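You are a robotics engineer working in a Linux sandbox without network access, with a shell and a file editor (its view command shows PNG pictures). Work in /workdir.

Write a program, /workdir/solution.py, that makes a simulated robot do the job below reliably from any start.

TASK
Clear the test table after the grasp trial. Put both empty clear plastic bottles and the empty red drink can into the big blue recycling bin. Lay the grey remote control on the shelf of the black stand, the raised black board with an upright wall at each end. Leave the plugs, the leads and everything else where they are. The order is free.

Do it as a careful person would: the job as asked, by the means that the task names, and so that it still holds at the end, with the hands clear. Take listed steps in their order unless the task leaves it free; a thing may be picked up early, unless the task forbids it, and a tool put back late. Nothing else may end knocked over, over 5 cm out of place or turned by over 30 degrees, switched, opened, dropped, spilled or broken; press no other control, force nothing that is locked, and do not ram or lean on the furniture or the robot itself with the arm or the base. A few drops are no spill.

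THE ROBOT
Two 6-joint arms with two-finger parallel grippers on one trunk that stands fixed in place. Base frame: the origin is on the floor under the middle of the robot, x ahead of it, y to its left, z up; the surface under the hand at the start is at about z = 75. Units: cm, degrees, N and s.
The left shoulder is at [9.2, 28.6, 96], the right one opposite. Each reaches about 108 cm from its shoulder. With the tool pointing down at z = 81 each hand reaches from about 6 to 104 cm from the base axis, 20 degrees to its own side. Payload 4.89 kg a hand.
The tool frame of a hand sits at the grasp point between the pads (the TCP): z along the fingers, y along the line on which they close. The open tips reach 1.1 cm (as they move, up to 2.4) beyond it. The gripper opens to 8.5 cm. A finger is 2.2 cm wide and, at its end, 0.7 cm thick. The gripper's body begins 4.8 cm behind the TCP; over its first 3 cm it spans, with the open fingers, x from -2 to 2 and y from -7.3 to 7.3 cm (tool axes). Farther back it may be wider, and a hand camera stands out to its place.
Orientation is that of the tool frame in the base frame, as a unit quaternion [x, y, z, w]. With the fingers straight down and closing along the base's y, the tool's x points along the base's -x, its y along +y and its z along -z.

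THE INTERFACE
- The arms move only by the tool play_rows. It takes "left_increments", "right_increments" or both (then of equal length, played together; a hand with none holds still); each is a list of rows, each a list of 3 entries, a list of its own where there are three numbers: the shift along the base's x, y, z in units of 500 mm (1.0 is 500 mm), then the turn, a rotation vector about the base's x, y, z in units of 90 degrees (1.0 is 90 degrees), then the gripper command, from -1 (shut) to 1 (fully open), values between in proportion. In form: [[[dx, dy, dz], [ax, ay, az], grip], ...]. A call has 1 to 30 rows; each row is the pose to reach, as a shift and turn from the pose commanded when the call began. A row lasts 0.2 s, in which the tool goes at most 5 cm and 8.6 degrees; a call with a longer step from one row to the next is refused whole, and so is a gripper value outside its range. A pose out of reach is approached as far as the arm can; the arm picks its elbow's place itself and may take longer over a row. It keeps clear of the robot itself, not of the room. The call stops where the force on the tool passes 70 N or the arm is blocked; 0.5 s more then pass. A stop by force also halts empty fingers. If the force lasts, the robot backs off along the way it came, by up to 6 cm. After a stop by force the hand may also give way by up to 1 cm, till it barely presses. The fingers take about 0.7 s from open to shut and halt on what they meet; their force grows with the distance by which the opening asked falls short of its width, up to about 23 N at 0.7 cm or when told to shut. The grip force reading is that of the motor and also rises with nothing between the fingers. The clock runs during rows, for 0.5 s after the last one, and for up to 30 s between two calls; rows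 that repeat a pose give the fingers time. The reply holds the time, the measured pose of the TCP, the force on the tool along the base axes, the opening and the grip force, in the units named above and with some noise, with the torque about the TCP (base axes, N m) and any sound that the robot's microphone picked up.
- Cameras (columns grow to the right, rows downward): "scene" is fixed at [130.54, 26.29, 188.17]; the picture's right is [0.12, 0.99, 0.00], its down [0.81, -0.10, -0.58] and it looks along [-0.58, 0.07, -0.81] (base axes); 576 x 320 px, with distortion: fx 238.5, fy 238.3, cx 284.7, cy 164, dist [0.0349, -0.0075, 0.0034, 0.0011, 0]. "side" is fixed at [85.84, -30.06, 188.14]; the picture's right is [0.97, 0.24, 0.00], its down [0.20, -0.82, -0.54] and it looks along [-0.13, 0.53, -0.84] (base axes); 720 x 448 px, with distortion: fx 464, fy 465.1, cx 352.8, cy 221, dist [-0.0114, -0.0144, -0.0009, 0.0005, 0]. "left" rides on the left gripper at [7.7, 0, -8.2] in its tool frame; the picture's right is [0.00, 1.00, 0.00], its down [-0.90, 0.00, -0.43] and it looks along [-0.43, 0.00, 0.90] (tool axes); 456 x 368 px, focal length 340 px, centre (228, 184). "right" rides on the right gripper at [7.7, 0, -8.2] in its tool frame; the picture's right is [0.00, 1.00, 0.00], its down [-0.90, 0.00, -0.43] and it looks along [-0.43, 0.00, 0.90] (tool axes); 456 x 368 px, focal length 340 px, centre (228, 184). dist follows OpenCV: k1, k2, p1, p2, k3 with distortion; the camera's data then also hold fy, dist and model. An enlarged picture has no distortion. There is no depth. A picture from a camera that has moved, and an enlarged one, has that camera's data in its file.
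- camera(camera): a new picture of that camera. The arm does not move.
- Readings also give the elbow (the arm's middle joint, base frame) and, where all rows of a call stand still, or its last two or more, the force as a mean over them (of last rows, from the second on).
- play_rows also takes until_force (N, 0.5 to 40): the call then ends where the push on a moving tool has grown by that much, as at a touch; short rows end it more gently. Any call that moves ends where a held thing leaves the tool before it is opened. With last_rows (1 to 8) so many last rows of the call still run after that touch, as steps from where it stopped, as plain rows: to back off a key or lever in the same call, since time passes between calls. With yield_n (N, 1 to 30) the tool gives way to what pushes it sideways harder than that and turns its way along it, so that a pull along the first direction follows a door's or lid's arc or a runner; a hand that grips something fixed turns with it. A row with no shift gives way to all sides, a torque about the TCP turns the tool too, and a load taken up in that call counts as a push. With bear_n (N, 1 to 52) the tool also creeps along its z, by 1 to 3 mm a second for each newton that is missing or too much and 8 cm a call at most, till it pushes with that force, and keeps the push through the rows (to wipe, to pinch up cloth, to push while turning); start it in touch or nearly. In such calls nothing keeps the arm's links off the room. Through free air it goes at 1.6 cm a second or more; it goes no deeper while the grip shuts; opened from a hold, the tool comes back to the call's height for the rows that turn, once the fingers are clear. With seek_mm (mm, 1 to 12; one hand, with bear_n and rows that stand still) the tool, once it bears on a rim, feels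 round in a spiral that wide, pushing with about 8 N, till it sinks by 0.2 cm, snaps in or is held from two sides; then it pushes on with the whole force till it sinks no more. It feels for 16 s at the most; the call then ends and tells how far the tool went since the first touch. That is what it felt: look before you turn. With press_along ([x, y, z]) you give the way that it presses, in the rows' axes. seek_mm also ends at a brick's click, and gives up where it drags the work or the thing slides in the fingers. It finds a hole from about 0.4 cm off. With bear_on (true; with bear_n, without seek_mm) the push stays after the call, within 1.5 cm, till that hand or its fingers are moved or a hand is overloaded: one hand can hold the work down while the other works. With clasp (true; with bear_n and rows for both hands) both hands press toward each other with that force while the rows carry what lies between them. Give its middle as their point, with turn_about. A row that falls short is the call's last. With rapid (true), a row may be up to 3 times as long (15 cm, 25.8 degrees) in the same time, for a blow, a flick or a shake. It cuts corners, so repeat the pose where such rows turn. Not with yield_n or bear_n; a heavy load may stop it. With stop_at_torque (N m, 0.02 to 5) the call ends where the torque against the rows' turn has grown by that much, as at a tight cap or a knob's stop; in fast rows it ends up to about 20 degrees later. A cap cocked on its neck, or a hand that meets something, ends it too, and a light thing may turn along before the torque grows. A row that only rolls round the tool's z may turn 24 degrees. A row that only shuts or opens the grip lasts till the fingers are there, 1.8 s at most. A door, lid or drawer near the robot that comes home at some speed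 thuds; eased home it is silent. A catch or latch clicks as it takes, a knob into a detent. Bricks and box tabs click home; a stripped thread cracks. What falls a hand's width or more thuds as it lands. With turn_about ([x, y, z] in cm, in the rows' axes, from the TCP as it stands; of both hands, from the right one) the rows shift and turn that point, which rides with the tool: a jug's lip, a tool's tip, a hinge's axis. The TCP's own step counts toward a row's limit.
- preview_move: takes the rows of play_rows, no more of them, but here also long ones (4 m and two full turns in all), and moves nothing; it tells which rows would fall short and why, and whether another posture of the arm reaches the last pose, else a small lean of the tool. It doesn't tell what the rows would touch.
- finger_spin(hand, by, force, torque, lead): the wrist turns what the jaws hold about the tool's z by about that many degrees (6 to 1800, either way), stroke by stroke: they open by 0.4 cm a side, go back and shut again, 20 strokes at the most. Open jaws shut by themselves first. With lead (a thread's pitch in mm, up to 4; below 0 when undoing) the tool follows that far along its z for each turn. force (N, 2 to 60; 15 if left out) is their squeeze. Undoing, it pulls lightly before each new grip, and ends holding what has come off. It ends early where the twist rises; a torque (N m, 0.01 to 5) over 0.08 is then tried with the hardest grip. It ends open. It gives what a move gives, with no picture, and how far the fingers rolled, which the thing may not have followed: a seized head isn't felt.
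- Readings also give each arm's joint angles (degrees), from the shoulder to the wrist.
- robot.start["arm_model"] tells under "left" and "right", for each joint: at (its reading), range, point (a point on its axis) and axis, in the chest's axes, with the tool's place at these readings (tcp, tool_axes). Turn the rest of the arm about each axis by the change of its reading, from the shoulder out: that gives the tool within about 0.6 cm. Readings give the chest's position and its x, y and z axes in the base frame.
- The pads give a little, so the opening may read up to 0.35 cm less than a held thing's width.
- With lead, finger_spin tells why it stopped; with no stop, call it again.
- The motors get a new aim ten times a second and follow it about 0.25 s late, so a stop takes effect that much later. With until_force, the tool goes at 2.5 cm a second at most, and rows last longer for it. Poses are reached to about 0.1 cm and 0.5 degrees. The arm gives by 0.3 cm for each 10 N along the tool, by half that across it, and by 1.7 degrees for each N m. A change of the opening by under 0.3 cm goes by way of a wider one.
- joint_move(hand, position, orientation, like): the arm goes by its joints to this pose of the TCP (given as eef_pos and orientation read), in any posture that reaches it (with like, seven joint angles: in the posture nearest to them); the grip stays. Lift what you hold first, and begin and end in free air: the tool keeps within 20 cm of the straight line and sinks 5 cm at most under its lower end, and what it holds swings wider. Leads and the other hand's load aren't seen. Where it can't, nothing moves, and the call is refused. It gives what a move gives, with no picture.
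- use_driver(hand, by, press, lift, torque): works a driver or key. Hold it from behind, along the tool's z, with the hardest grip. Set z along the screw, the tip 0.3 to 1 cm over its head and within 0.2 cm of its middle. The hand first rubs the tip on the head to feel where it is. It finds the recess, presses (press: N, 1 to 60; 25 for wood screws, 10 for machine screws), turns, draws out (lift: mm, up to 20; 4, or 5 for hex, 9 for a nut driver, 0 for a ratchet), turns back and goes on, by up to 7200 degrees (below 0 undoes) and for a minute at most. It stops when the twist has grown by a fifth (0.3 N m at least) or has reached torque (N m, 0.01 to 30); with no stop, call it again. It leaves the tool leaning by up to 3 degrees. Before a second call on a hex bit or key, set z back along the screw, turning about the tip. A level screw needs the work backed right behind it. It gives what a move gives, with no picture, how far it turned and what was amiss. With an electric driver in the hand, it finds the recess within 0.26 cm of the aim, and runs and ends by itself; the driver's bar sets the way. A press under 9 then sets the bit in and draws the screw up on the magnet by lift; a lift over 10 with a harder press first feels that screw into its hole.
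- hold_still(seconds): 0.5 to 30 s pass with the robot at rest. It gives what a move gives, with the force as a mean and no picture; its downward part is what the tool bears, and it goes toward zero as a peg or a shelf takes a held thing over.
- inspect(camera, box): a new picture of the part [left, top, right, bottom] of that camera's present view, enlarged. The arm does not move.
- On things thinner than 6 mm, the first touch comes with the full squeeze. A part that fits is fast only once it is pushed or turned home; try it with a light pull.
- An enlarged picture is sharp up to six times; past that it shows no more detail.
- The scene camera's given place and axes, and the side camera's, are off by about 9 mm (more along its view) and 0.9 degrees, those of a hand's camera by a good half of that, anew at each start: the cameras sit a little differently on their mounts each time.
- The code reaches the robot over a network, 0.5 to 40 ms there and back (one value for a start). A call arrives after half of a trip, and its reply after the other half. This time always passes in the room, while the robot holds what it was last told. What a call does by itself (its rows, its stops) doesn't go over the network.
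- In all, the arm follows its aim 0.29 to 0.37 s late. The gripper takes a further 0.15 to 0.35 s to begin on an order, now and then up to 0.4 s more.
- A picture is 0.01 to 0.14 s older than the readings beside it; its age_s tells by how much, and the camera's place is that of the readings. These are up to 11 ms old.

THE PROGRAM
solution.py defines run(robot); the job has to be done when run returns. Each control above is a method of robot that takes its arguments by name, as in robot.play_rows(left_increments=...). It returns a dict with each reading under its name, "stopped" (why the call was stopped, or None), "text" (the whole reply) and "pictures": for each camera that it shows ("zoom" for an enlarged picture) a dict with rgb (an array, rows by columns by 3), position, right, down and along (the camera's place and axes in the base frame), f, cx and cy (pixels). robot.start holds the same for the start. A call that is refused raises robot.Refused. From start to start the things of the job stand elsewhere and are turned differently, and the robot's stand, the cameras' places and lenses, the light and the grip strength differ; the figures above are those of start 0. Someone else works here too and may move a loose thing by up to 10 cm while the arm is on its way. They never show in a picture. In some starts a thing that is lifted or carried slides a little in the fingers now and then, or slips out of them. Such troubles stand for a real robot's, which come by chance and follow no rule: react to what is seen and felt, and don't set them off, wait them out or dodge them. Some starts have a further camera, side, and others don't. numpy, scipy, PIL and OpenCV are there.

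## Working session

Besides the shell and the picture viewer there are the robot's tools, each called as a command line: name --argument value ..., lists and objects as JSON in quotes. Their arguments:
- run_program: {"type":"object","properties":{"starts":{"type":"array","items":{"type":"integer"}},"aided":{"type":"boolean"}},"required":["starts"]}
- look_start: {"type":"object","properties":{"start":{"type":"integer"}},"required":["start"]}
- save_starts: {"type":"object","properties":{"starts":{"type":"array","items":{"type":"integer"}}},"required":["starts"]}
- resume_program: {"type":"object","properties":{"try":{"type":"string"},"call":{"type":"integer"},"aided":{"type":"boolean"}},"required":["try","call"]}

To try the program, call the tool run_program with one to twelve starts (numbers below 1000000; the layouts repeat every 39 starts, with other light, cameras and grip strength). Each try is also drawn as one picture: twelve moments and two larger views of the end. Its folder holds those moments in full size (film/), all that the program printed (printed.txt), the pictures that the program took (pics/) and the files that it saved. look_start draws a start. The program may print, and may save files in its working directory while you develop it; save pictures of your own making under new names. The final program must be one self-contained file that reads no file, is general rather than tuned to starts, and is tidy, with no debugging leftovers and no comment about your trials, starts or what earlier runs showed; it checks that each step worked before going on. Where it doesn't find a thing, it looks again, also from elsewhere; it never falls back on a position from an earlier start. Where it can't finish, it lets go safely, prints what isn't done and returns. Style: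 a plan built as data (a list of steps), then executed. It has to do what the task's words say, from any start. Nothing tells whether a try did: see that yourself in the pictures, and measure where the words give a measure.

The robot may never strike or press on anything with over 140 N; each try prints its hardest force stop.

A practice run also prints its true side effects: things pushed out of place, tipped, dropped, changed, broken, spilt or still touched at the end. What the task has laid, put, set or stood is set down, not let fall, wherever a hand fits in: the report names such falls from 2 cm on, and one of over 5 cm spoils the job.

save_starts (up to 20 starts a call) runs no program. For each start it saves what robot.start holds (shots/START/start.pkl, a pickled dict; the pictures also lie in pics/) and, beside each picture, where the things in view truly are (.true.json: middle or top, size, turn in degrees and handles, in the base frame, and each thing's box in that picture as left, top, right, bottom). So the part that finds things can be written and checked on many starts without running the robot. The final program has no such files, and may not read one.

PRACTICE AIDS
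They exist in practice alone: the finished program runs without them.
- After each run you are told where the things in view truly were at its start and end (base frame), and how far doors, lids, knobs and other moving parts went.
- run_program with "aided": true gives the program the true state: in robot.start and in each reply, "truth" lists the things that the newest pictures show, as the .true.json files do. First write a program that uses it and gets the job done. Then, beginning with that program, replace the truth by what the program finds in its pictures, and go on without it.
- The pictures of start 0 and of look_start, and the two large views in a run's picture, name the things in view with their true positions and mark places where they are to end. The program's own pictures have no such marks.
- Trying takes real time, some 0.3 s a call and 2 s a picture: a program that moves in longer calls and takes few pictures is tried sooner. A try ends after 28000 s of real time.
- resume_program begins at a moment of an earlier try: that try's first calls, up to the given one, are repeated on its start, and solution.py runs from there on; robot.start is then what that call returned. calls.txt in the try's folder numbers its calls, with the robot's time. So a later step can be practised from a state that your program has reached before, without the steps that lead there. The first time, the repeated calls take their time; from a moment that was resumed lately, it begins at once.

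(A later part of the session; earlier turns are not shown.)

run_program --starts '[0,1,4,7,9,15,21,33]' --aided true

```text
start 0: the program ran to its end; ended at 475 s after 201 calls; force stops 0; side effects: none; picture: runs/015_start0/film.png
truly, at the start (base frame, cm): water bottle middle [69.4, 5.1, 78.1], turned -121.0 degrees; recycling bin middle [35.0, 28.8, 88.5], turned -3.0 degrees; water bottle middle [83.1, 20.3, 78.1], turned -21.0 degrees; drink can middle [34.5, 53.1, 81.1], turned 78.0 degrees; remote control middle [101.9, 8.6, 75.9], turned -132.0 degrees; black stand shelf top [96.8, 54.8, 100.6], turned -90.0 degrees
truly, at the end (base frame, cm): water bottle middle [31.8, 31.9, 85.5], turned -71.0 degrees; recycling bin middle [35.6, 28.6, 88.5], turned -11.0 degrees; water bottle middle [40.4, 30.9, 85.5], turned 66.0 degrees; drink can middle [35.0, 23.9, 81.5], turned -156.0 degrees; remote control middle [91.7, 54.7, 101.5], turned -120.0 degrees; black stand shelf top [96.8, 54.8, 100.6], turned -90.0 degrees
truly, parts that move: rail carriage slides from 0 (shut) to 90 (open) mm: 0 at the start, 0 to 0 on the way, 0 at the end; remote dimmer button slides from 0 (shut) to 1 (open) mm: -0 at the start, -0 to -0 on the way, -0 at the end; remote page two button slides from 0 (shut) to 1 (open) mm: -0 at the start, -0 to -0 on the way, -0 at the end; remote power button slides from 0 (shut) to 1 (open) mm: -0 at the start, -0 to -0 on the way, -0 at the end; remote brighter button slides from 0 (shut) to 1 (open) mm: -0 at the start, -0 to -0 on the way, -0 at the end; remote page four button slides from 0 (shut) to 1 (open) mm: -0 at the start, -0 to -0 on the way, -0 at the end; remote page one button slides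 from 0 (shut) to 1 (open) mm: -0 at the start, -0 to -0 on the way, -0 at the end; remote page three button slides from 0 (shut) to 1 (open) mm: -0 at the start, -0 to -0 on the way, -0 at the end
and [ 0.1 -0.  -0.1] tilt 1 held [-9.1  0.   0.8] 10.6
   touch -0.08 stopped in row 14 (left hand): the force on the tool changed by as muc [0.9, -0.2, 0.8]
      pic 25 left down bottle[35.0,6.8,85.2]-66/1
      pic 26 left left bottle[35.2,6.8,85.1]-66/0
bottle Transfer  [35.2  6.8 85.1] 161.0
      pic 30 left lifted bottle[35.8,6.2,93.9]-67/0
      pic 31 left carried bottle[30.7,31.2,115.4]-61/0
   in hand [-0.1 -0.   0.1] tilt 0 held [-2.   0.   9.5] 10.4
   touch 0.11 stopped in row 14 (left hand): the force on the tool changed by as muc [0.4, 0.0, 0.8]
      pic 33 left down bottle[30.7,31.2,85.6]-61/1
      pic 34 left left bottle[30.6,31.1,85.5]-61/0
bottle Transfer  [83.1 20.3 78.1] 211.0
      pic 38 left lifted bottle[81.9,16.7,86.0]-21/90
      pic 39 left carried bottle[39.2,31.3,115.2]75/0
   in hand [0.2 0.1 0.3] tilt 0 held [ 5.1 -0.   8.3] 13.1
   touch 0.31 stopped in row 12 (left hand): the force on the tool changed by as muc [-0.2, -0.8, 0.3]
      pic 41 left down bottle[39.3,31.3,85.6]75/0
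      pic 42 left left bottle[39.3,31.4,85.5]75/0
remote NoneType  [101.9   8.6  75.9] 270.7
      pic 47 scene  bottle[28.1,5.4,85.5]-63/0 bin[32.4,2.8,88.5]-4/0 bottle[36.8,5.5,85.5]73/0 can[32.2,-2.1,81.5]-148/0
remote Swing  [101.9   8.6  75.9] 317.5
remote: the hand met something on its way in 332.8
      pic 51 scene trouble bottle[27.5,3.8,85.5]-65/0 bin[31.7,1.0,88.5]-6/0 bottle[36.2,3.6,85.6]72/0 can[31.3,-3.9,81.5]-150/0
      pic 52 scene  bottle[36.2,3.5,85.6]72/0
BIN MOVED [31.95  2.77] [31.7  1. ]
      pic 53 left  bottle[36.2,3.5,85.5]72/0
remote Swing  [101.9   8.6  75.9] 343.2
   swing None [0.8, -0.3, -0.6] expect [99.9 12.4] -174.0
      pic 55 scene  bottle[27.1,2.6,85.5]-66/0 bin[31.2,-0.2,88.5]-8/0 bottle[35.8,2.2,85.5]70/0 can[30.7,-5.1,81.5]-151/0 control[100.7,13.4,75.9]-180/0
BIN MOVED [31.7  1. ] [31.2 -0.2]
remote Transfer  [100.7  13.4  75.9] 375.2
      pic 58 left lifted control[98.8,13.6,84.7]180/0
      pic 59 left carried control[91.3,53.7,108.9]-120/1
   in hand [ 0.1 -0.  -0. ] tilt 1 held [0.1 0.  1.8] 13.4
   touch 0.09 stopped in row 16 (left hand): the force on the tool changed by as muc [-1.3, -0.5, 0.1]
      pic 61 left down control[91.8,54.7,101.6]-120/1
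      pic 62 left left control[91.7,54.7,101.5]-120/0
      pic 65 scene  bottle[31.8,31.9,85.5]-71/0 bin[35.6,28.6,88.5]-11/0 bottle[40.4,30.9,85.5]66/0 can[35.0,23.9,81.5]-156/0
['hardest press of base, trunk or arm so far: 80 N', 'stops so far: 1']

start 1: the program ran to its end; ended at 382 s after 155 calls; force stops 0; side effects: none; picture: runs/015_start1/film.png
truly, at the start (base frame, cm): water bottle middle [69.4, -34.9, 78.1], turned -121.0 degrees; recycling bin middle [31.2, 0.8, 88.5], turned 160.0 degrees; water bottle middle [83.1, -19.7, 78.1], turned -21.0 degrees; drink can middle [61.3, 21.8, 81.1], turned 5.0 degrees; remote control middle [106.9, -31.2, 75.9], turned -103.0 degrees; black stand shelf top [96.8, 14.8, 100.6], turned -90.0 degrees
truly, at the end (base frame, cm): water bottle middle [31.0, 6.4, 85.5], turned -92.0 degrees; recycling bin middle [31.2, 0.8, 88.5], turned 160.0 degrees; water bottle middle [35.5, -1.8, 85.5], turned 15.0 degrees; drink can middle [26.9, -1.6, 81.5], turned -145.0 degrees; remote control middle [81.7, 12.3, 101.5], turned -120.0 degrees; black stand shelf top [96.8, 14.8, 100.6], turned -90.0 degrees
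truly, parts that move: turntable run button slides from 0 (shut) to 2 (open) mm: -0 at the start, -0 to -0 on the way, -0 at the end; turntable platter turns from 0 (shut) to 360 (open) degrees: 0 at the start, 0 to 0 on the way, 0 at the end; rail carriage slides from 0 (shut) to 90 (open) mm: 0 at the start, 0 to 0 on the way, 0 at the end; remote power button slides from 0 (shut) to 1 (open) mm: -0 at the start, -0 to -0 on the way, -0 at the end; remote page two button slides from 0 (shut) to 1 (open) mm: -0 at the start, -0 to -0 on the way, -0 at the end; remote page four button slides from 0 (shut) to 1 (open) mm: -0 at the start, -0 to -0 on the way, -0 at the end; remote dimmer button slides from 0 (shut) to 1 (open) mm: -0 at the start, -0 to -0 on the way, -0 at the end; remote page one button slides from 0 (shut) to 1 (open) mm: -0 at the start, -0 to -0 on the way, -0 at the end
      pic 1 scene start bottle[69.4,-34.9,78.1]-121/90 bin[31.2,0.8,88.5]160/0 bottle[83.1,-19.7,78.1]-21/90 can[61.3,21.8,81.1]5/0 control[106.9,-31.2,75.9]-103/0
can Transfer  [61.3 21.8 81.1] 65.5
      pic 14 left lifted can[59.4,21.8,89.9]5/1
      pic 15 left carried can[27.0,-1.7,111.4]-145/0
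   in hand [ 0.1  0.  -0. ] tilt 0 held [1.7 0.  3.8] 10.9
   touch 0.03 stopped in row 13 (left hand): the force on the tool changed by as muc [-0.4, -0.5, 0.1]
      pic 17 left down can[26.9,-1.7,81.5]-145/0
      pic 18 left left can[26.9,-1.6,81.5]-145/0
bottle Transfer relay [ 69.4 -34.9  78.1] 124.0
      pic 22 right lifted bottle[69.3,-35.0,87.1]-122/90
      pic 23 right carried bottle[40.8,-25.2,90.1]-75/1
   in hand [-0.  -0.1 -0. ] tilt 1 held [-9.1  0.   0.8] 13.2
   touch 0.01 stopped in row 14 (right hand): the force on the tool changed by as mu [-0.6, 0.1, 0.6]
      pic 25 right down bottle[34.7,-25.2,85.2]-75/1
      pic 26 right left bottle[34.8,-25.2,85.1]-75/0
bottle Transfer  [ 34.8 -25.2  85.1] 176.3
      pic 30 left lifted bottle[35.3,-26.0,94.0]-75/0
      pic 31 left carried bottle[31.1,5.7,115.6]-90/0
   in hand [-0.1 -0.1  0. ] tilt 0 held [-2.   0.   9.5] 12.7
   touch 0.12 stopped in row 13 (left hand): the force on the tool changed by as muc [0.3, 0.0, 0.6]
      pic 33 left down bottle[31.2,6.1,85.6]-92/2
      pic 34 left left bottle[31.0,6.4,85.5]-92/0
bottle Transfer  [ 83.1 -19.7  78.1] 238.1
      pic 38 right lifted bottle[82.0,-22.6,86.4]-21/90
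      pic 39 right carried bottle[35.6,-1.8,115.4]15/0
   in hand [-0.1  0.   0.2] tilt 0 held [-6.5  0.   7.1] 10.9
   touch 0.18 stopped in row 12 (right hand): the force on the tool changed by as mu [0.1, 0.0, -0.5]
      pic 41 right down bottle[35.5,-1.7,85.6]15/0
      pic 42 right left bottle[35.5,-1.8,85.5]15/0
remote Swing  [106.9 -31.2  75.9] 300.5
   swing None [0.7, -0.1, -0.4] expect [103.3 -28.8] -145.0
      pic 46 scene  control[103.5,-27.4,75.9]-151/0
remote Transfer  [103.5 -27.4  75.9] 331.6
      pic 49 right lifted control[101.9,-28.3,84.8]-151/1
      pic 50 right carried control[81.2,11.3,109.3]-120/4
   in hand [-0.  0.  0.] tilt 4 held [0.1 0.  1.8] 20.6
   touch 0.46 stopped in row 11 (right hand): the force on the tool changed by as mu [0.2, 0.0, -0.8]
      pic 52 right down control[81.7,12.3,102.0]-120/3
      pic 53 right left control[81.7,12.3,101.5]-120/0
[]

start 4: the program ran to its end; ended at 477 s after 199 calls; force stops 0; side effects: remote tipped; picture: runs/015_start4/film.png
truly, at the start (base frame, cm): water bottle middle [69.4, -34.9, 78.1], turned -121.0 degrees; recycling bin middle [33.3, -5.3, 88.5], turned -83.0 degrees; water bottle middle [83.1, -19.7, 78.1], turned -21.0 degrees; drink can middle [29.0, 35.4, 81.1], turned -177.0 degrees; remote control middle [98.9, -30.6, 75.9], turned 88.0 degrees; black stand shelf top [96.8, 14.8, 100.6], turned -90.0 degrees
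truly, at the end (base frame, cm): water bottle middle [31.9, -10.1, 85.5], turned 27.0 degrees; recycling bin middle [33.3, -5.3, 88.5], turned -83.0 degrees; water bottle middle [37.9, -3.9, 85.5], turned 44.0 degrees; drink can middle [29.7, -1.7, 81.5], turned -178.0 degrees; remote control middle [81.8, 14.9, 101.7], turned 84.0 degrees; black stand shelf top [96.8, 14.8, 100.6], turned -90.0 degrees
truly, parts that move: turntable run button slides from 0 (shut) to 2 (open) mm: -0 at the start, -0 to -0 on the way, -0 at the end; turntable platter turns from 0 (shut) to 360 (open) degrees: 0 at the start, 0 to 0 on the way, 0 at the end; remote brighter button slides from 0 (shut) to 1 (open) mm: -0 at the start, -0 to -0 on the way, -0 at the end; rail carriage slides from 0 (shut) to 90 (open) mm: 0 at the start, 0 to 0 on the way, 0 at the end; remote power button slides from 0 (shut) to 1 (open) mm: -0 at the start, -0 to -0 on the way, -0 at the end; remote page one button slides from 0 (shut) to 1 (open) mm: -0 at the start, -0 to -0 on the way, -0 at the end; remote page three button slides from 0 (shut) to 1 (open) mm: -0 at the start, -0 to -0 on the way, -0 at the end; remote dimmer button slides from 0 (shut) to 1 (open) mm: -0 at the start, -0 to -0 on the way, -0 at the end
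lt 1 held [-9.1  0.   0.8] 12.2
   touch 0.03 stopped in row 14 (right hand): the force on the tool changed by as mu [-0.2, 0.5, 0.4]
      pic 25 right down bottle[34.9,-25.3,85.2]-75/1
      pic 26 right left bottle[35.7,-22.7,85.1]-78/0
bottle Transfer  [ 35.7 -22.7  85.1] 161.6
      pic 30 left lifted bottle[36.4,-23.3,94.1]-77/0
      pic 31 left carried bottle[32.1,-10.2,115.6]27/0
   in hand [ 0.1  0.  -0. ] tilt 0 held [-2.   0.   9.5] 13.7
   touch -0.03 stopped in row 14 (left hand): the force on the tool changed by as muc [-0.3, 0.2, 0.1]
      pic 33 left down bottle[31.9,-10.1,85.6]27/0
      pic 34 left left bottle[31.9,-10.1,85.5]27/0
bottle Transfer relay [ 83.1 -19.7  78.1] 221.9
      pic 38 right lifted bottle[83.0,-19.7,87.2]-19/91
      pic 39 right carried bottle[56.8,2.1,90.2]175/2
   in hand [ 0.1  0.  -0.2] tilt 2 held [-9.1  0.   0.8] 9.1
   touch -0.0 stopped in row 14 (right hand): the force on the tool changed by as mu [-0.4, -0.1, 0.5]
      pic 41 right down bottle[52.8,6.8,85.2]175/1
      pic 42 right left bottle[52.9,6.7,85.1]175/0
bottle Transfer  [52.9  6.7 85.1] 267.4
      pic 46 left lifted bottle[53.7,6.1,93.1]173/0
      pic 47 left carried bottle[38.0,-4.0,114.7]44/1
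   in hand [-0.3 -0.   0.8] tilt 1 held [-2.   0.   9.5] 9.0
   touch 0.92 stopped in row 8 (left hand): the force on the tool changed by as much [-0.7, 0.5, 1.0]
      pic 49 left down bottle[38.0,-4.0,85.6]44/1
      pic 50 left left bottle[37.9,-3.9,85.5]44/0
remote Swing  [ 98.9 -30.6  75.9] 331.7
   swing None [-0.2, -0.1, 0.1] expect [ 94.9 -28.9] 46.0
      pic 54 scene  control[93.5,-27.8,75.9]50/0
remote Transfer  [ 93.5 -27.8  75.9] 363.6
      pic 57 right lifted control[91.9,-29.7,84.6]50/0
remote: stopped in row 10 (right hand): the held thing left the tool; the commanded pose is now the measured one 385.7
      pic 58 scene trouble control[95.7,-26.5,76.1]70/180
remote Swing  [ 95.7 -26.5  76.1] 393.8
   swing None [-0.2, 0.4, -0.6] expect [ 92.5 -23.7] 28.0
      pic 63 scene  control[94.3,-23.7,76.1]-2/180
remote Transfer  [ 94.3 -23.7  76.1] 427.0
      pic 66 right lifted control[91.3,-23.7,84.7]-2/180
      pic 67 right carried control[81.5,13.0,108.8]84/180
   in hand [-0.1  0.   0. ] tilt 180 held [-1.1 -0.   3. ] 19.2
   touch 0.13 stopped in row 13 (right hand): the force on the tool changed by as mu [0.1, -0.1, 1.1]
      pic 69 right down control[81.8,14.9,101.8]84/180
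      pic 70 right left control[81.8,14.9,101.7]84/180
[]

start 7: the program ran to its end; ended at 460 s after 193 calls; force stops 0; side effects: none; picture: runs/015_start7/film.png
truly, at the start (base frame, cm): water bottle middle [69.4, 5.1, 78.1], turned -121.0 degrees; recycling bin middle [35.1, 28.5, 88.5], turned -85.0 degrees; water bottle middle [83.1, 20.3, 78.1], turned -21.0 degrees; drink can middle [29.5, 72.1, 81.1], turned 59.0 degrees; remote control middle [105.7, 12.3, 75.9], turned -78.0 degrees; black stand shelf top [96.8, 54.8, 100.6], turned -90.0 degrees
truly, at the end (base frame, cm): water bottle middle [29.5, 28.1, 85.5], turned -24.0 degrees; recycling bin middle [34.5, 28.4, 88.5], turned -79.0 degrees; water bottle middle [37.4, 24.4, 85.5], turned -9.0 degrees; drink can middle [29.5, 72.1, 81.1], turned 59.0 degrees; remote control middle [87.0, 54.7, 101.5], turned -48.0 degrees; black stand shelf top [96.8, 54.8, 100.6], turned -90.0 degrees
truly, parts that move: rail carriage slides from 0 (shut) to 90 (open) mm: 0 at the start, 0 to 0 on the way, 0 at the end; remote page four button slides from 0 (shut) to 1 (open) mm: -0 at the start, -0 to -0 on the way, -0 at the end; remote page two button slides from 0 (shut) to 1 (open) mm: -0 at the start, -0 to -0 on the way, -0 at the end; remote page three button slides from 0 (shut) to 1 (open) mm: -0 at the start, -0 to -0 on the way, -0 at the end; remote dimmer button slides from 0 (shut) to 1 (open) mm: -0 at the start, -0 to -0 on the way, -0 at the end; remote page one button slides from 0 (shut) to 1 (open) mm: -0 at the start, -0 to -0 on the way, -0 at the end; remote brighter button slides from 0 (shut) to 1 (open) mm: -0 at the start, -0 to -0 on the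 way, -0 at the end; remote power button slides from 0 (shut) to 1 (open) mm: -0 at the start, -0 to -0 on the way, -0 at the end
is no free way 62.9
can Transfer relay [29.5 72.1 81.1] 62.9
can: there is no free way 62.9
can Transfer relay [29.5 72.1 81.1] 62.9
can: there is no free way 62.9
can Transfer relay [29.5 72.1 81.1] 62.9
can: there is no free way 62.9
can Transfer relay [29.5 72.1 81.1] 62.9
can: there is no free way 62.9
can Transfer relay [29.5 72.1 81.1] 62.9
can: there is no free way 62.9
bottle Transfer relay [69.4  5.1 78.1] 111.2
      pic 38 left lifted bottle[69.2,5.1,87.2]-122/91
      pic 39 left carried bottle[40.8,7.9,90.1]-65/1
   in hand [ 0.  -0.  -0.1] tilt 1 held [-9.1  0.   0.8] 11.9
   touch 0.01 stopped in row 14 (left hand): the force on the tool changed by as muc [0.1, -0.6, 0.8]
      pic 41 left down bottle[34.8,6.7,85.2]-65/1
      pic 42 left left bottle[35.3,5.9,85.1]-64/0
bottle Transfer  [35.3  5.9 85.1] 154.0
      pic 46 left lifted bottle[36.0,5.2,93.9]-66/1
      pic 47 left carried bottle[30.3,28.5,115.4]-30/0
   in hand [-0.1 -0.1  0.1] tilt 0 held [-2.   0.   9.5] 8.5
   touch 0.13 stopped in row 13 (left hand): the force on the tool changed by as muc [0.5, -0.4, -0.5]
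      pic 49 left down bottle[30.2,28.5,85.6]-31/0
      pic 50 left left bottle[30.2,28.5,85.5]-31/0
bottle Transfer  [83.1 20.3 78.1] 205.1
      pic 54 left lifted bottle[81.9,17.4,86.4]-21/90
      pic 55 left carried bottle[37.8,24.2,115.4]-15/1
   in hand [-0.1 -0.   0.2] tilt 1 held [-6.5 -0.   7.1] 9.8
   touch 0.19 stopped in row 13 (left hand): the force on the tool changed by as muc [-0.1, 1.3, 0.2]
      pic 57 left down bottle[37.6,24.1,85.5]-15/0
remote NoneType  [105.7  12.3  75.9] 274.5
      pic 63 scene  bottle[25.9,2.1,85.5]-24/0 bin[30.9,2.4,88.5]-80/0 bottle[33.8,-1.7,85.5]-11/0
BIN MOVED [31.93  2.44] [30.9  2.4]
remote Swing  [105.7  12.3  75.9] 324.9
   swing None [0.3, -1.0, 0.3] expect [102.1  10. ] -36.0
      pic 67 scene  bottle[25.5,1.5,85.5]-24/0 bin[30.5,1.8,88.5]-80/0 bottle[33.4,-2.3,85.5]-11/0 control[103.0,8.6,75.9]-32/0
remote Transfer  [103.    8.6  75.9] 357.5
      pic 70 left lifted control[101.0,9.8,84.8]-32/0
      pic 71 left carried control[85.9,55.8,109.2]-48/0
   in hand [-0.2  0.   0. ] tilt 0 held [0.2 0.  1.9] 15.4
   touch -0.08 stopped in row 14 (left hand): the force on the tool changed by as muc [-1.3, 1.2, 0.4]
      pic 73 left down control[87.0,54.7,101.6]-48/0
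      pic 74 left left control[87.0,54.7,101.5]-48/0
      pic 77 scene  bottle[29.5,28.1,85.5]-24/0 bin[34.5,28.4,88.5]-79/0 bottle[37.4,24.4,85.5]-9/0
[]

start 9: the program crashed; ended at 663 s after 302 calls; force stops 0; side effects: recycling was pushed out of place; remote control was let fall 4 cm into its place; picture: runs/015_start9/film.png
truly, at the start (base frame, cm): water bottle middle [69.4, -4.9, 78.1], turned -121.0 degrees; recycling bin middle [32.4, 28.3, 88.5], turned 164.0 degrees; water bottle middle [83.1, 10.3, 78.1], turned -21.0 degrees; drink can middle [25.4, 60.0, 81.1], turned -109.0 degrees; remote control middle [95.4, -8.0, 75.9], turned 5.0 degrees; black stand shelf top [96.8, 44.8, 100.6], turned -90.0 degrees
truly, at the end (base frame, cm): water bottle middle [27.5, -1.5, 85.5], turned -31.0 degrees; recycling bin middle [31.0, 2.2, 88.5], turned 169.0 degrees; water bottle middle [29.3, 7.9, 85.5], turned -149.0 degrees; drink can middle [34.8, 27.5, 81.1], turned -165.0 degrees; remote control middle [92.3, -9.4, 75.9], turned 10.0 degrees; black stand shelf top [96.8, 44.8, 100.6], turned -90.0 degrees; hanging white cable middle [89.1, -36.1, 104.2]; camera cable middle [91.2, -20.9, 80.9]; power cable middle [90.6, -23.0, 81.2]; remote page four button middle [90.1, -10.9, 76.9], slid to -0.0 (shut 0.0, open 0.1); remote page three button middle [89.7, -8.7, 76.9], slid to -0.0 (shut 0.0, open 0.1); remote page two button middle [92.6, -10.5, 76.9], slid to -0.0 (shut 0.0, open 0.1); remote page one button middle [92.2, -8.2, 76.9], slid to -0.0 (shut 0.0, open 0.1); remote dimmer button middle [95.0, -10.1, 76.9], slid to -0.0 (shut 0.0, open 0.1); remote brighter button middle [94.6, -7.8, 76.9], slid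 to -0.0 (shut 0.0, open 0.1); remote power button middle [98.2, -8.4, 76.9], slid to -0.0 (shut 0.0, open 0.1)
truly, parts that move: turntable run button slides from 0 (shut) to 2 (open) mm: -0 at the start, -0 to -0 on the way, -0 at the end; rail carriage slides from 0 (shut) to 90 (open) mm: 0 at the start, 0 to 0 on the way, 0 at the end; arm supply main switch turns from 0 (shut) to 90 (open) degrees: 0 at the start, 0 to 0 on the way, 0 at the end; remote page three button slides from 0 (shut) to 1 (open) mm: -0 at the start, -0 to -0 on the way, -0 at the end; remote page four button slides from 0 (shut) to 1 (open) mm: -0 at the start, -0 to -0 on the way, -0 at the end; remote page one button slides from 0 (shut) to 1 (open) mm: -0 at the start, -0 to -0 on the way, -0 at the end; remote page two button slides from 0 (shut) to 1 (open) mm: -0 at the start, -0 to -0 on the way, -0 at the end; remote brighter button slides from 0 (shut) to 1 (open) mm: -0 at the start, -0 to -0 on the way, -0 at the end
 lifted bottle[35.8,-18.9,94.0]-55/0
      pic 75 right carried bottle[27.6,-1.6,115.6]-30/0
   in hand [ 0.1 -0.1  0. ] tilt 0 held [-2.   0.   9.5] 10.6
   touch 0.03 stopped in row 13 (right hand): the force on the tool changed by as mu [0.6, 0.6, 0.4]
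      pic 77 right down bottle[27.5,-1.4,85.6]-31/1
      pic 78 right left bottle[27.5,-1.5,85.5]-31/0
bottle Transfer relay [83.1 10.3 78.1] 493.6
      pic 82 left lifted bottle[83.3,10.2,87.3]-21/90
      pic 83 left carried bottle[54.9,42.6,90.2]-65/1
   in hand [ 0.1 -0.1 -0.2] tilt 1 held [-9.1  0.   0.8] 10.1
   touch -0.05 stopped in row 14 (left hand): the force on the tool changed by as muc [-0.3, 0.1, 1.4]
      pic 85 left down bottle[53.1,37.0,85.2]-65/1
      pic 86 left left bottle[53.1,36.9,85.1]-65/0
bottle Transfer  [53.1 36.9 85.1] 553.0
      pic 90 left lifted bottle[53.9,37.4,94.3]-65/2
      pic 91 left carried bottle[29.5,7.4,115.1]-149/3
   in hand [ 0.3 -0.   0.5] tilt 3 held [-2.   0.   9.5] 7.3
   touch 0.54 stopped in row 10 (left hand): the force on the tool changed by as muc [0.2, 1.0, 0.9]
      pic 93 left down bottle[29.6,7.4,85.7]-149/3
      pic 94 left left bottle[29.3,7.9,85.5]-149/0
remote Transfer relay [95.4 -8.  75.9] 602.8
remote: the thing slipped out of the fingers 635.2
      pic 98 scene trouble control[92.3,-9.4,75.9]10/0
remote NoneType  [92.3 -9.4 75.9] 648.3
remote: the remote is out of reach 648.3
remote NoneType  [92.3 -9.4 75.9] 648.3
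remote: the remote is out of reach 648.3
remote NoneType  [92.3 -9.4 75.9] 648.3
remote: the remote is out of reach 648.3
remote NoneType  [92.3 -9.4 75.9] 648.3
remote: the remote is out of reach 648.3
remote NoneType  [92.3 -9.4 75.9] 648.3
remote: the remote is out of reach 648.3
remote NoneType  [92.3 -9.4 75.9] 648.3
remote: the remote is out of reach 648.3
remote NoneType  [92.3 -9.4 75.9] 648.3
remote: the remote is out of reach 648.3
[]
Traceback (most recent call last):
  File "solution.py", line 1129, in run
    if np.linalg.norm(k.world.bin-k.bin_home)>2: k.move_bin(*plan_bin_return(k.at_rest(),k.bin_home))
                                                 ~~~~~~~~~~^^^^^^^^^^^^^^^^^^^^^^^^^^^^^^^^^^^^^^^^^^
TypeError: <run_path>.Worker.move_bin() argument after * must be an iterable, not NoneType

start 15: the program ran to its end; ended at 460 s after 204 calls; force stops 0; side effects: none; picture: runs/015_start15/film.png
truly, at the start (base frame, cm): water bottle middle [69.4, -34.9, 78.1], turned -121.0 degrees; recycling bin middle [35.2, -25.0, 88.5], turned 166.0 degrees; water bottle middle [83.1, -19.7, 78.1], turned -21.0 degrees; drink can middle [51.5, 22.0, 81.1], turned -102.0 degrees; remote control middle [103.8, -31.5, 75.9], turned -68.0 degrees; black stand shelf top [96.8, 14.8, 100.6], turned -90.0 degrees
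truly, at the end (base frame, cm): water bottle middle [29.3, -28.8, 85.5], turned 8.0 degrees; recycling bin middle [32.8, -25.0, 88.5], turned 169.0 degrees; water bottle middle [37.9, -25.9, 85.5], turned 135.0 degrees; drink can middle [30.9, -20.1, 81.5], turned -37.0 degrees; remote control middle [81.6, 12.3, 101.5], turned 60.0 degrees; black stand shelf top [96.8, 14.8, 100.6], turned -90.0 degrees
truly, parts that move: turntable run button slides from 0 (shut) to 2 (open) mm: -0 at the start, -0 to -0 on the way, -0 at the end; turntable platter turns from 0 (shut) to 360 (open) degrees: 0 at the start, 0 to 0 on the way, 0 at the end; rail carriage slides from 0 (shut) to 90 (open) mm: 0 at the start, 0 to 0 on the way, 0 at the end; arm supply main switch turns from 0 (shut) to 90 (open) degrees: 0 at the start, 0 to 0 on the way, 0 at the end; remote power button slides from 0 (shut) to 1 (open) mm: -0 at the start, -0 to -0 on the way, -0 at the end; remote page four button slides from 0 (shut) to 1 (open) mm: -0 at the start, -0 to -0 on the way, -0 at the end; remote page two button slides from 0 (shut) to 1 (open) mm: -0 at the start, -0 to -0 on the way, -0 at the end; remote page three button slides from 0 (shut) to 1 (open) mm: -0 at the start, -0 to -0 on the way, -0 at the end
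21/90
      pic 23 right carried bottle[40.0,-46.2,89.1]-45/1
   in hand [-1. -0.  0.] tilt 1 held [-1.5  0.   0.8] 9.2
   touch 0.99 stopped in row 7 (right hand): the force on the tool changed by as muc [-0.3, 0.6, -0.1]
      pic 25 right down bottle[34.8,-49.2,85.2]-45/1
      pic 26 right left bottle[34.6,-49.2,85.1]-45/0
bottle Transfer  [ 34.6 -49.2  85.1] 146.1
      pic 30 right lifted bottle[35.5,-49.4,94.0]-45/1
      pic 31 right carried bottle[31.7,-28.5,115.4]0/1
   in hand [0.  0.1 0.1] tilt 1 held [-2.   0.   9.5] 6.9
   touch 0.31 stopped in row 12 (right hand): the force on the tool changed by as mu [-0.2, 0.4, 0.5]
      pic 33 right down bottle[31.5,-28.6,85.6]4/0
      pic 34 right left bottle[31.5,-28.7,85.5]4/0
bottle Transfer relay [ 83.1 -19.7  78.1] 196.4
      pic 38 right lifted bottle[83.2,-19.8,87.3]-20/91
      pic 39 right carried bottle[56.6,2.2,90.2]175/1
   in hand [ 0.  -0.1 -0.1] tilt 1 held [-9.1  0.   0.8] 10.2
   touch 0.03 stopped in row 13 (right hand): the force on the tool changed by as mu [0.9, -0.8, 1.9]
      pic 41 right down bottle[52.9,6.7,85.2]175/1
      pic 42 right left bottle[52.9,6.6,85.1]175/0
bottle Transfer  [52.9  6.6 85.1] 240.0
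      pic 46 right lifted bottle[52.1,6.3,94.0]173/1
      pic 47 right carried bottle[40.2,-26.4,115.5]133/0
   in hand [-0.   0.   0.1] tilt 0 held [2.  0.  9.5] 8.9
      pic 48 scene  bottle[40.3,-26.4,115.5]133/0
   touch 0.06 stopped in row 13 (right hand): the force on the tool changed by as mu [0.3, -0.3, -0.2]
      pic 49 right down bottle[40.1,-26.3,85.6]133/0
      pic 50 right left bottle[40.2,-26.3,85.5]133/0
remote NoneType  [103.8 -31.5  75.9] 292.5
      pic 55 scene  bottle[27.9,-2.7,85.5]8/0 bin[31.5,1.0,88.5]169/0 bottle[36.6,0.2,85.5]135/0 can[29.6,5.9,81.5]-37/0
remote Swing  [103.8 -31.5  75.9] 338.9
   swing None [-0.1, 0.6, 0.1] expect [100.7 -34.4] -26.0
      pic 59 scene  control[100.2,-36.2,75.9]-28/0
remote Transfer  [100.2 -36.2  75.9] 368.5
      pic 62 right lifted control[98.6,-35.4,84.8]-28/0
      pic 63 right carried control[81.3,11.4,109.1]60/2
   in hand [0.2 0.  0.3] tilt 2 held [ 0.1 -0.   1.8] 13.5
   touch 0.43 stopped in row 10 (right hand): the force on the tool changed by as mu [0.5, 0.3, 0.7]
      pic 65 right down control[81.6,12.3,101.6]60/0
      pic 66 right left control[81.6,12.3,101.5]60/0
      pic 69 scene  bottle[29.3,-28.8,85.5]8/0 bin[32.8,-25.0,88.5]169/0 bottle[37.9,-25.9,85.5]135/0 can[30.9,-20.1,81.5]-37/0
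[]

start 21: the program ran to its end; ended at 468 s after 203 calls; force stops 0; side effects: none; picture: runs/015_start21/film.png
truly, at the start (base frame, cm): water bottle middle [69.4, -64.9, 78.1], turned -121.0 degrees; recycling bin middle [32.0, -48.9, 88.5], turned -92.0 degrees; water bottle middle [83.1, -49.7, 78.1], turned -21.0 degrees; drink can middle [47.8, 6.0, 81.1], turned -39.0 degrees; remote control middle [98.3, -60.9, 75.9], turned 81.0 degrees; black stand shelf top [96.7, -15.2, 100.6], turned -90.0 degrees
truly, at the end (base frame, cm): water bottle middle [26.9, -47.7, 85.5], turned -91.0 degrees; recycling bin middle [31.7, -49.0, 88.5], turned -93.0 degrees; water bottle middle [33.0, -54.0, 85.5], turned -105.0 degrees; drink can middle [35.4, -45.6, 81.5], turned -25.0 degrees; remote control middle [86.8, -15.1, 101.5], turned -168.0 degrees; black stand shelf top [96.7, -15.2, 100.6], turned -90.0 degrees
truly, parts that move: turntable run button slides from 0 (shut) to 2 (open) mm: -0 at the start, -0 to -0 on the way, -0 at the end; turntable platter turns from 0 (shut) to 360 (open) degrees: 0 at the start, 0 to 0 on the way, 0 at the end; remote brighter button slides from 0 (shut) to 1 (open) mm: -0 at the start, -0 to -0 on the way, -0 at the end; remote power button slides from 0 (shut) to 1 (open) mm: -0 at the start, -0 to -0 on the way, -0 at the end; rail carriage slides from 0 (shut) to 90 (open) mm: 0 at the start, 0 to 0 on the way, 0 at the end; remote page one button slides from 0 (shut) to 1 (open) mm: -0 at the start, -0 to -0 on the way, -0 at the end; remote page three button slides from 0 (shut) to 1 (open) mm: -0 at the start, -0 to -0 on the way, -0 at the end; remote page four button slides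 from 0 (shut) to 1 (open) mm: -0 at the start, -0 to -0 on the way, -0 at the end

      pic 23 right carried bottle[39.6,-68.4,91.9]-45/1
   in hand [ 0.2 -0.  -0. ] tilt 1 held [-1.4 -0.   1.2] 9.0
   touch -0.17 stopped in row 15 (right hand): the force on the tool changed by as mu [0.6, 0.0, 0.8]
      pic 25 right down bottle[34.7,-71.2,85.2]-46/0
      pic 26 right left bottle[34.7,-71.2,85.1]-46/0
bottle Transfer  [ 34.7 -71.2  85.1] 150.3
      pic 30 right lifted bottle[35.7,-71.0,94.0]-46/1
      pic 31 right carried bottle[27.0,-47.6,115.7]-91/1
   in hand [0.1 0.1 0. ] tilt 1 held [-2.   0.   9.5] 16.1
   touch -0.01 stopped in row 14 (right hand): the force on the tool changed by as mu [0.4, -0.9, 0.5]
      pic 33 right down bottle[27.0,-47.5,85.6]-91/1
      pic 34 right left bottle[27.1,-47.6,85.5]-91/0
bottle Transfer relay [ 83.1 -49.7  78.1] 202.3
      pic 38 right lifted bottle[83.1,-49.7,87.3]-19/91
      pic 39 right carried bottle[55.9,-28.5,90.1]165/1
   in hand [ 0.   0.  -0.2] tilt 1 held [-9.1  0.   0.8] 11.0
   touch 0.02 stopped in row 14 (right hand): the force on the tool changed by as mu [-0.7, 0.0, 1.8]
      pic 41 right down bottle[52.8,-23.3,85.2]165/1
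      pic 42 right left bottle[53.1,-23.5,85.1]165/0
bottle Transfer  [ 53.1 -23.5  85.1] 250.1
      pic 46 right lifted bottle[54.0,-23.5,94.2]165/0
      pic 47 right carried bottle[33.3,-53.8,115.6]-105/1
   in hand [ 0.   0.  -0.1] tilt 1 held [-2.   0.   9.5] 18.9
   touch -0.09 stopped in row 15 (right hand): the force on the tool changed by as mu [0.1, -0.1, 1.0]
      pic 49 right down bottle[33.3,-53.7,85.6]-104/0
      pic 50 right left bottle[33.3,-53.8,85.5]-104/0
remote NoneType  [ 98.3 -60.9  75.9] 302.5
      pic 55 scene  bottle[26.8,-73.6,85.5]-92/0 bin[31.7,-75.0,88.5]-93/0 bottle[32.9,-79.9,85.5]-105/0 can[35.4,-71.5,81.5]-25/0
remote Swing  [ 98.3 -60.9  75.9] 348.7
   swing None [-0.3, 0.6, 0.5] expect [ 94.1 -61.8] 123.0
      pic 59 scene  control[93.6,-63.1,75.9]129/0
remote Transfer  [ 93.6 -63.1  75.9] 378.7
      pic 62 right lifted control[93.3,-62.7,84.9]128/0
      pic 63 right carried control[86.5,-15.3,109.4]-168/0
   in hand [-0.1  0.   0. ] tilt 0 held [-0.   0.   1.6] 29.8
   touch -0.02 stopped in row 15 (right hand): the force on the tool changed by as mu [-0.4, -0.4, 0.3]
      pic 65 right down control[86.8,-15.1,101.6]-168/0
      pic 66 right left control[86.8,-15.1,101.5]-168/0
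      pic 69 scene  bottle[26.9,-47.7,85.5]-91/0 bin[31.7,-49.0,88.5]-93/0 bottle[33.0,-54.0,85.5]-105/0 can[35.4,-45.6,81.5]-25/0
[]

start 33: the program ran to its end; ended at 403 s after 177 calls; force stops 0; side effects: none; picture: runs/015_start33/film.png
truly, at the start (base frame, cm): water bottle middle [69.4, -4.9, 78.1], turned -121.0 degrees; recycling bin middle [37.6, 50.8, 88.5], turned 90.0 degrees; water bottle middle [83.1, 10.3, 78.1], turned -21.0 degrees; drink can middle [62.8, 37.8, 81.1], turned -177.0 degrees; remote control middle [100.6, -0.6, 75.9], turned 98.0 degrees; black stand shelf top [96.8, 44.8, 100.6], turned -90.0 degrees
truly, at the end (base frame, cm): water bottle middle [32.9, 49.4, 85.5], turned -150.0 degrees; recycling bin middle [37.6, 50.8, 88.5], turned 90.0 degrees; water bottle middle [38.8, 55.6, 85.5], turned 150.0 degrees; drink can middle [41.2, 47.3, 81.5], turned -5.0 degrees; remote control middle [94.5, 44.6, 101.5], turned 120.0 degrees; black stand shelf top [96.8, 44.8, 100.6], turned -90.0 degrees
truly, parts that move: turntable run button slides from 0 (shut) to 2 (open) mm: -0 at the start, -0 to -0 on the way, -0 at the end; turntable platter turns from 0 (shut) to 360 (open) degrees: 0 at the start, 0 to 0 on the way, 0 at the end; remote power button slides from 0 (shut) to 1 (open) mm: -0 at the start, -0 to -0 on the way, -0 at the end; remote brighter button slides from 0 (shut) to 1 (open) mm: -0 at the start, -0 to -0 on the way, -0 at the end; remote page one button slides from 0 (shut) to 1 (open) mm: -0 at the start, -0 to -0 on the way, -0 at the end; remote page three button slides from 0 (shut) to 1 (open) mm: -0 at the start, -0 to -0 on the way, -0 at the end; remote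 dimmer button slides from 0 (shut) to 1 (open) mm: -0 at the start, -0 to -0 on the way, -0 at the end; remote page two button slides from 0 (shut) to 1 (open) mm: -0 at the start, -0 to -0 on the way, -0 at the end
arried can[51.2,35.1,91.5]-172/1
   in hand [0.  0.  0.2] tilt 1 held [1.7 0.  3.8] 8.7
   touch 0.15 stopped in row 13 (right hand): the force on the tool changed by as mu [-0.5, 0.2, -0.6]
      pic 17 right down can[52.8,36.6,81.1]-172/0
      pic 18 right left can[52.7,36.7,81.1]-172/0
can Transfer  [52.7 36.7 81.1] 89.2
      pic 22 left lifted can[54.1,35.2,89.8]-173/0
      pic 23 left carried can[41.0,47.4,111.6]-4/1
   in hand [ 0.4 -0.  -0. ] tilt 1 held [1.7 0.  3.8] 6.3
   touch 0.72 stopped in row 9 (left hand): the force on the tool changed by as much [-0.2, 0.3, 0.2]
      pic 25 left down can[40.9,47.6,81.7]-5/4
      pic 26 left left can[41.2,47.3,81.5]-5/0
bottle Transfer relay [69.4 -4.9 78.1] 153.3
      pic 30 left lifted bottle[68.3,-4.3,86.9]-121/90
      pic 31 left carried bottle[52.9,31.1,91.9]-165/0
   in hand [ 0.1 -0.  -0. ] tilt 0 held [-8.8  0.   3.2] 8.8
   touch -0.08 stopped in row 13 (left hand): the force on the tool changed by as muc [0.5, 0.8, 0.8]
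      pic 33 left down bottle[52.7,36.8,85.2]-165/0
      pic 34 left left bottle[52.7,36.8,85.1]-165/0
bottle Transfer  [52.7 36.8 85.1] 194.0
      pic 38 left lifted bottle[53.5,37.1,94.1]-165/0
      pic 39 left carried bottle[32.9,49.3,115.4]-150/1
   in hand [-0.1 -0.   0.1] tilt 1 held [-2.   0.   9.5] 9.2
   touch 0.11 stopped in row 13 (left hand): the force on the tool changed by as muc [0.1, -0.4, 1.0]
      pic 41 left down bottle[32.9,49.4,85.6]-150/0
      pic 42 left left bottle[32.9,49.4,85.5]-150/0
bottle Transfer  [83.1 10.3 78.1] 250.1
      pic 46 left lifted bottle[81.8,7.4,86.4]-20/90
      pic 47 left carried bottle[38.6,55.8,115.4]150/0
   in hand [-0.   0.   0.2] tilt 0 held [-6.5  0.   7.1] 11.6
   touch 0.23 stopped in row 12 (left hand): the force on the tool changed by as muc [-0.1, -0.2, 1.1]
      pic 49 left down bottle[38.8,55.6,85.6]150/0
      pic 50 left left bottle[38.8,55.6,85.5]150/0
remote Swing  [100.6  -0.6  75.9] 317.9
   swing None [-0.3, -0.2, -0.1] expect [96.8 -2.7] 140.0
      pic 54 scene  control[98.0,-3.8,75.9]151/0
remote Transfer  [98.  -3.8 75.9] 348.8
      pic 57 left lifted control[95.9,-2.7,84.6]151/0
      pic 58 left carried control[93.6,46.1,107.6]120/1
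   in hand [0.5 0.  1.2] tilt 1 held [0.2 0.  1.9] 15.8
   touch 1.27 stopped in row 7 (left hand): the force on the tool changed by as much [0.4, 0.3, 0.0]
      pic 60 left down control[94.4,44.7,101.6]120/0
      pic 61 left left control[94.5,44.6,101.5]120/0
[]
```

```bash
cd /workdir; ls; ls src my runs; wc -l src/*.py; cat mk.sh
```

```text
mk.sh
my
pics
runs
shots
solution.py
src
src_v0
start0
my:
_sol.py
data.py
lib.py
m.png
m_scene.png
m_side.png
mont.py
o1.txt
o2.txt
sweep.png
sweep.py
sweep2.py
t1.py
t2.py
t3.py
t4.py
t5.py
t6.py
top.png
top.py
wire.png
wire.py
z_aided.py
z_aided_keep.py
z_bin.py
z_common.py
z_feel.py
z_feel2.py
z_grip.py
z_look.py
z_run.py

runs:
003_start21
004_start4
005_start1
006_start1
007_start1
008_start1
009_start1
010_start1
011_start1
012_start1
013_start1
014_start1
015_start0
015_start1
015_start15
015_start21
015_start33
015_start4
015_start7
015_start9

src:
a_kin.py
b_world.py
c_body.py
d_grasp.py
f_work.py
z_probe.py
  151 src/a_kin.py
  230 src/b_world.py
  104 src/c_body.py
  340 src/d_grasp.py
  243 src/f_work.py
   41 src/z_probe.py
 1109 total
#!/bin/bash
cd /workdir; cat src/[a-y]_*.py $1 > solution.py; python -c "import solution"
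```

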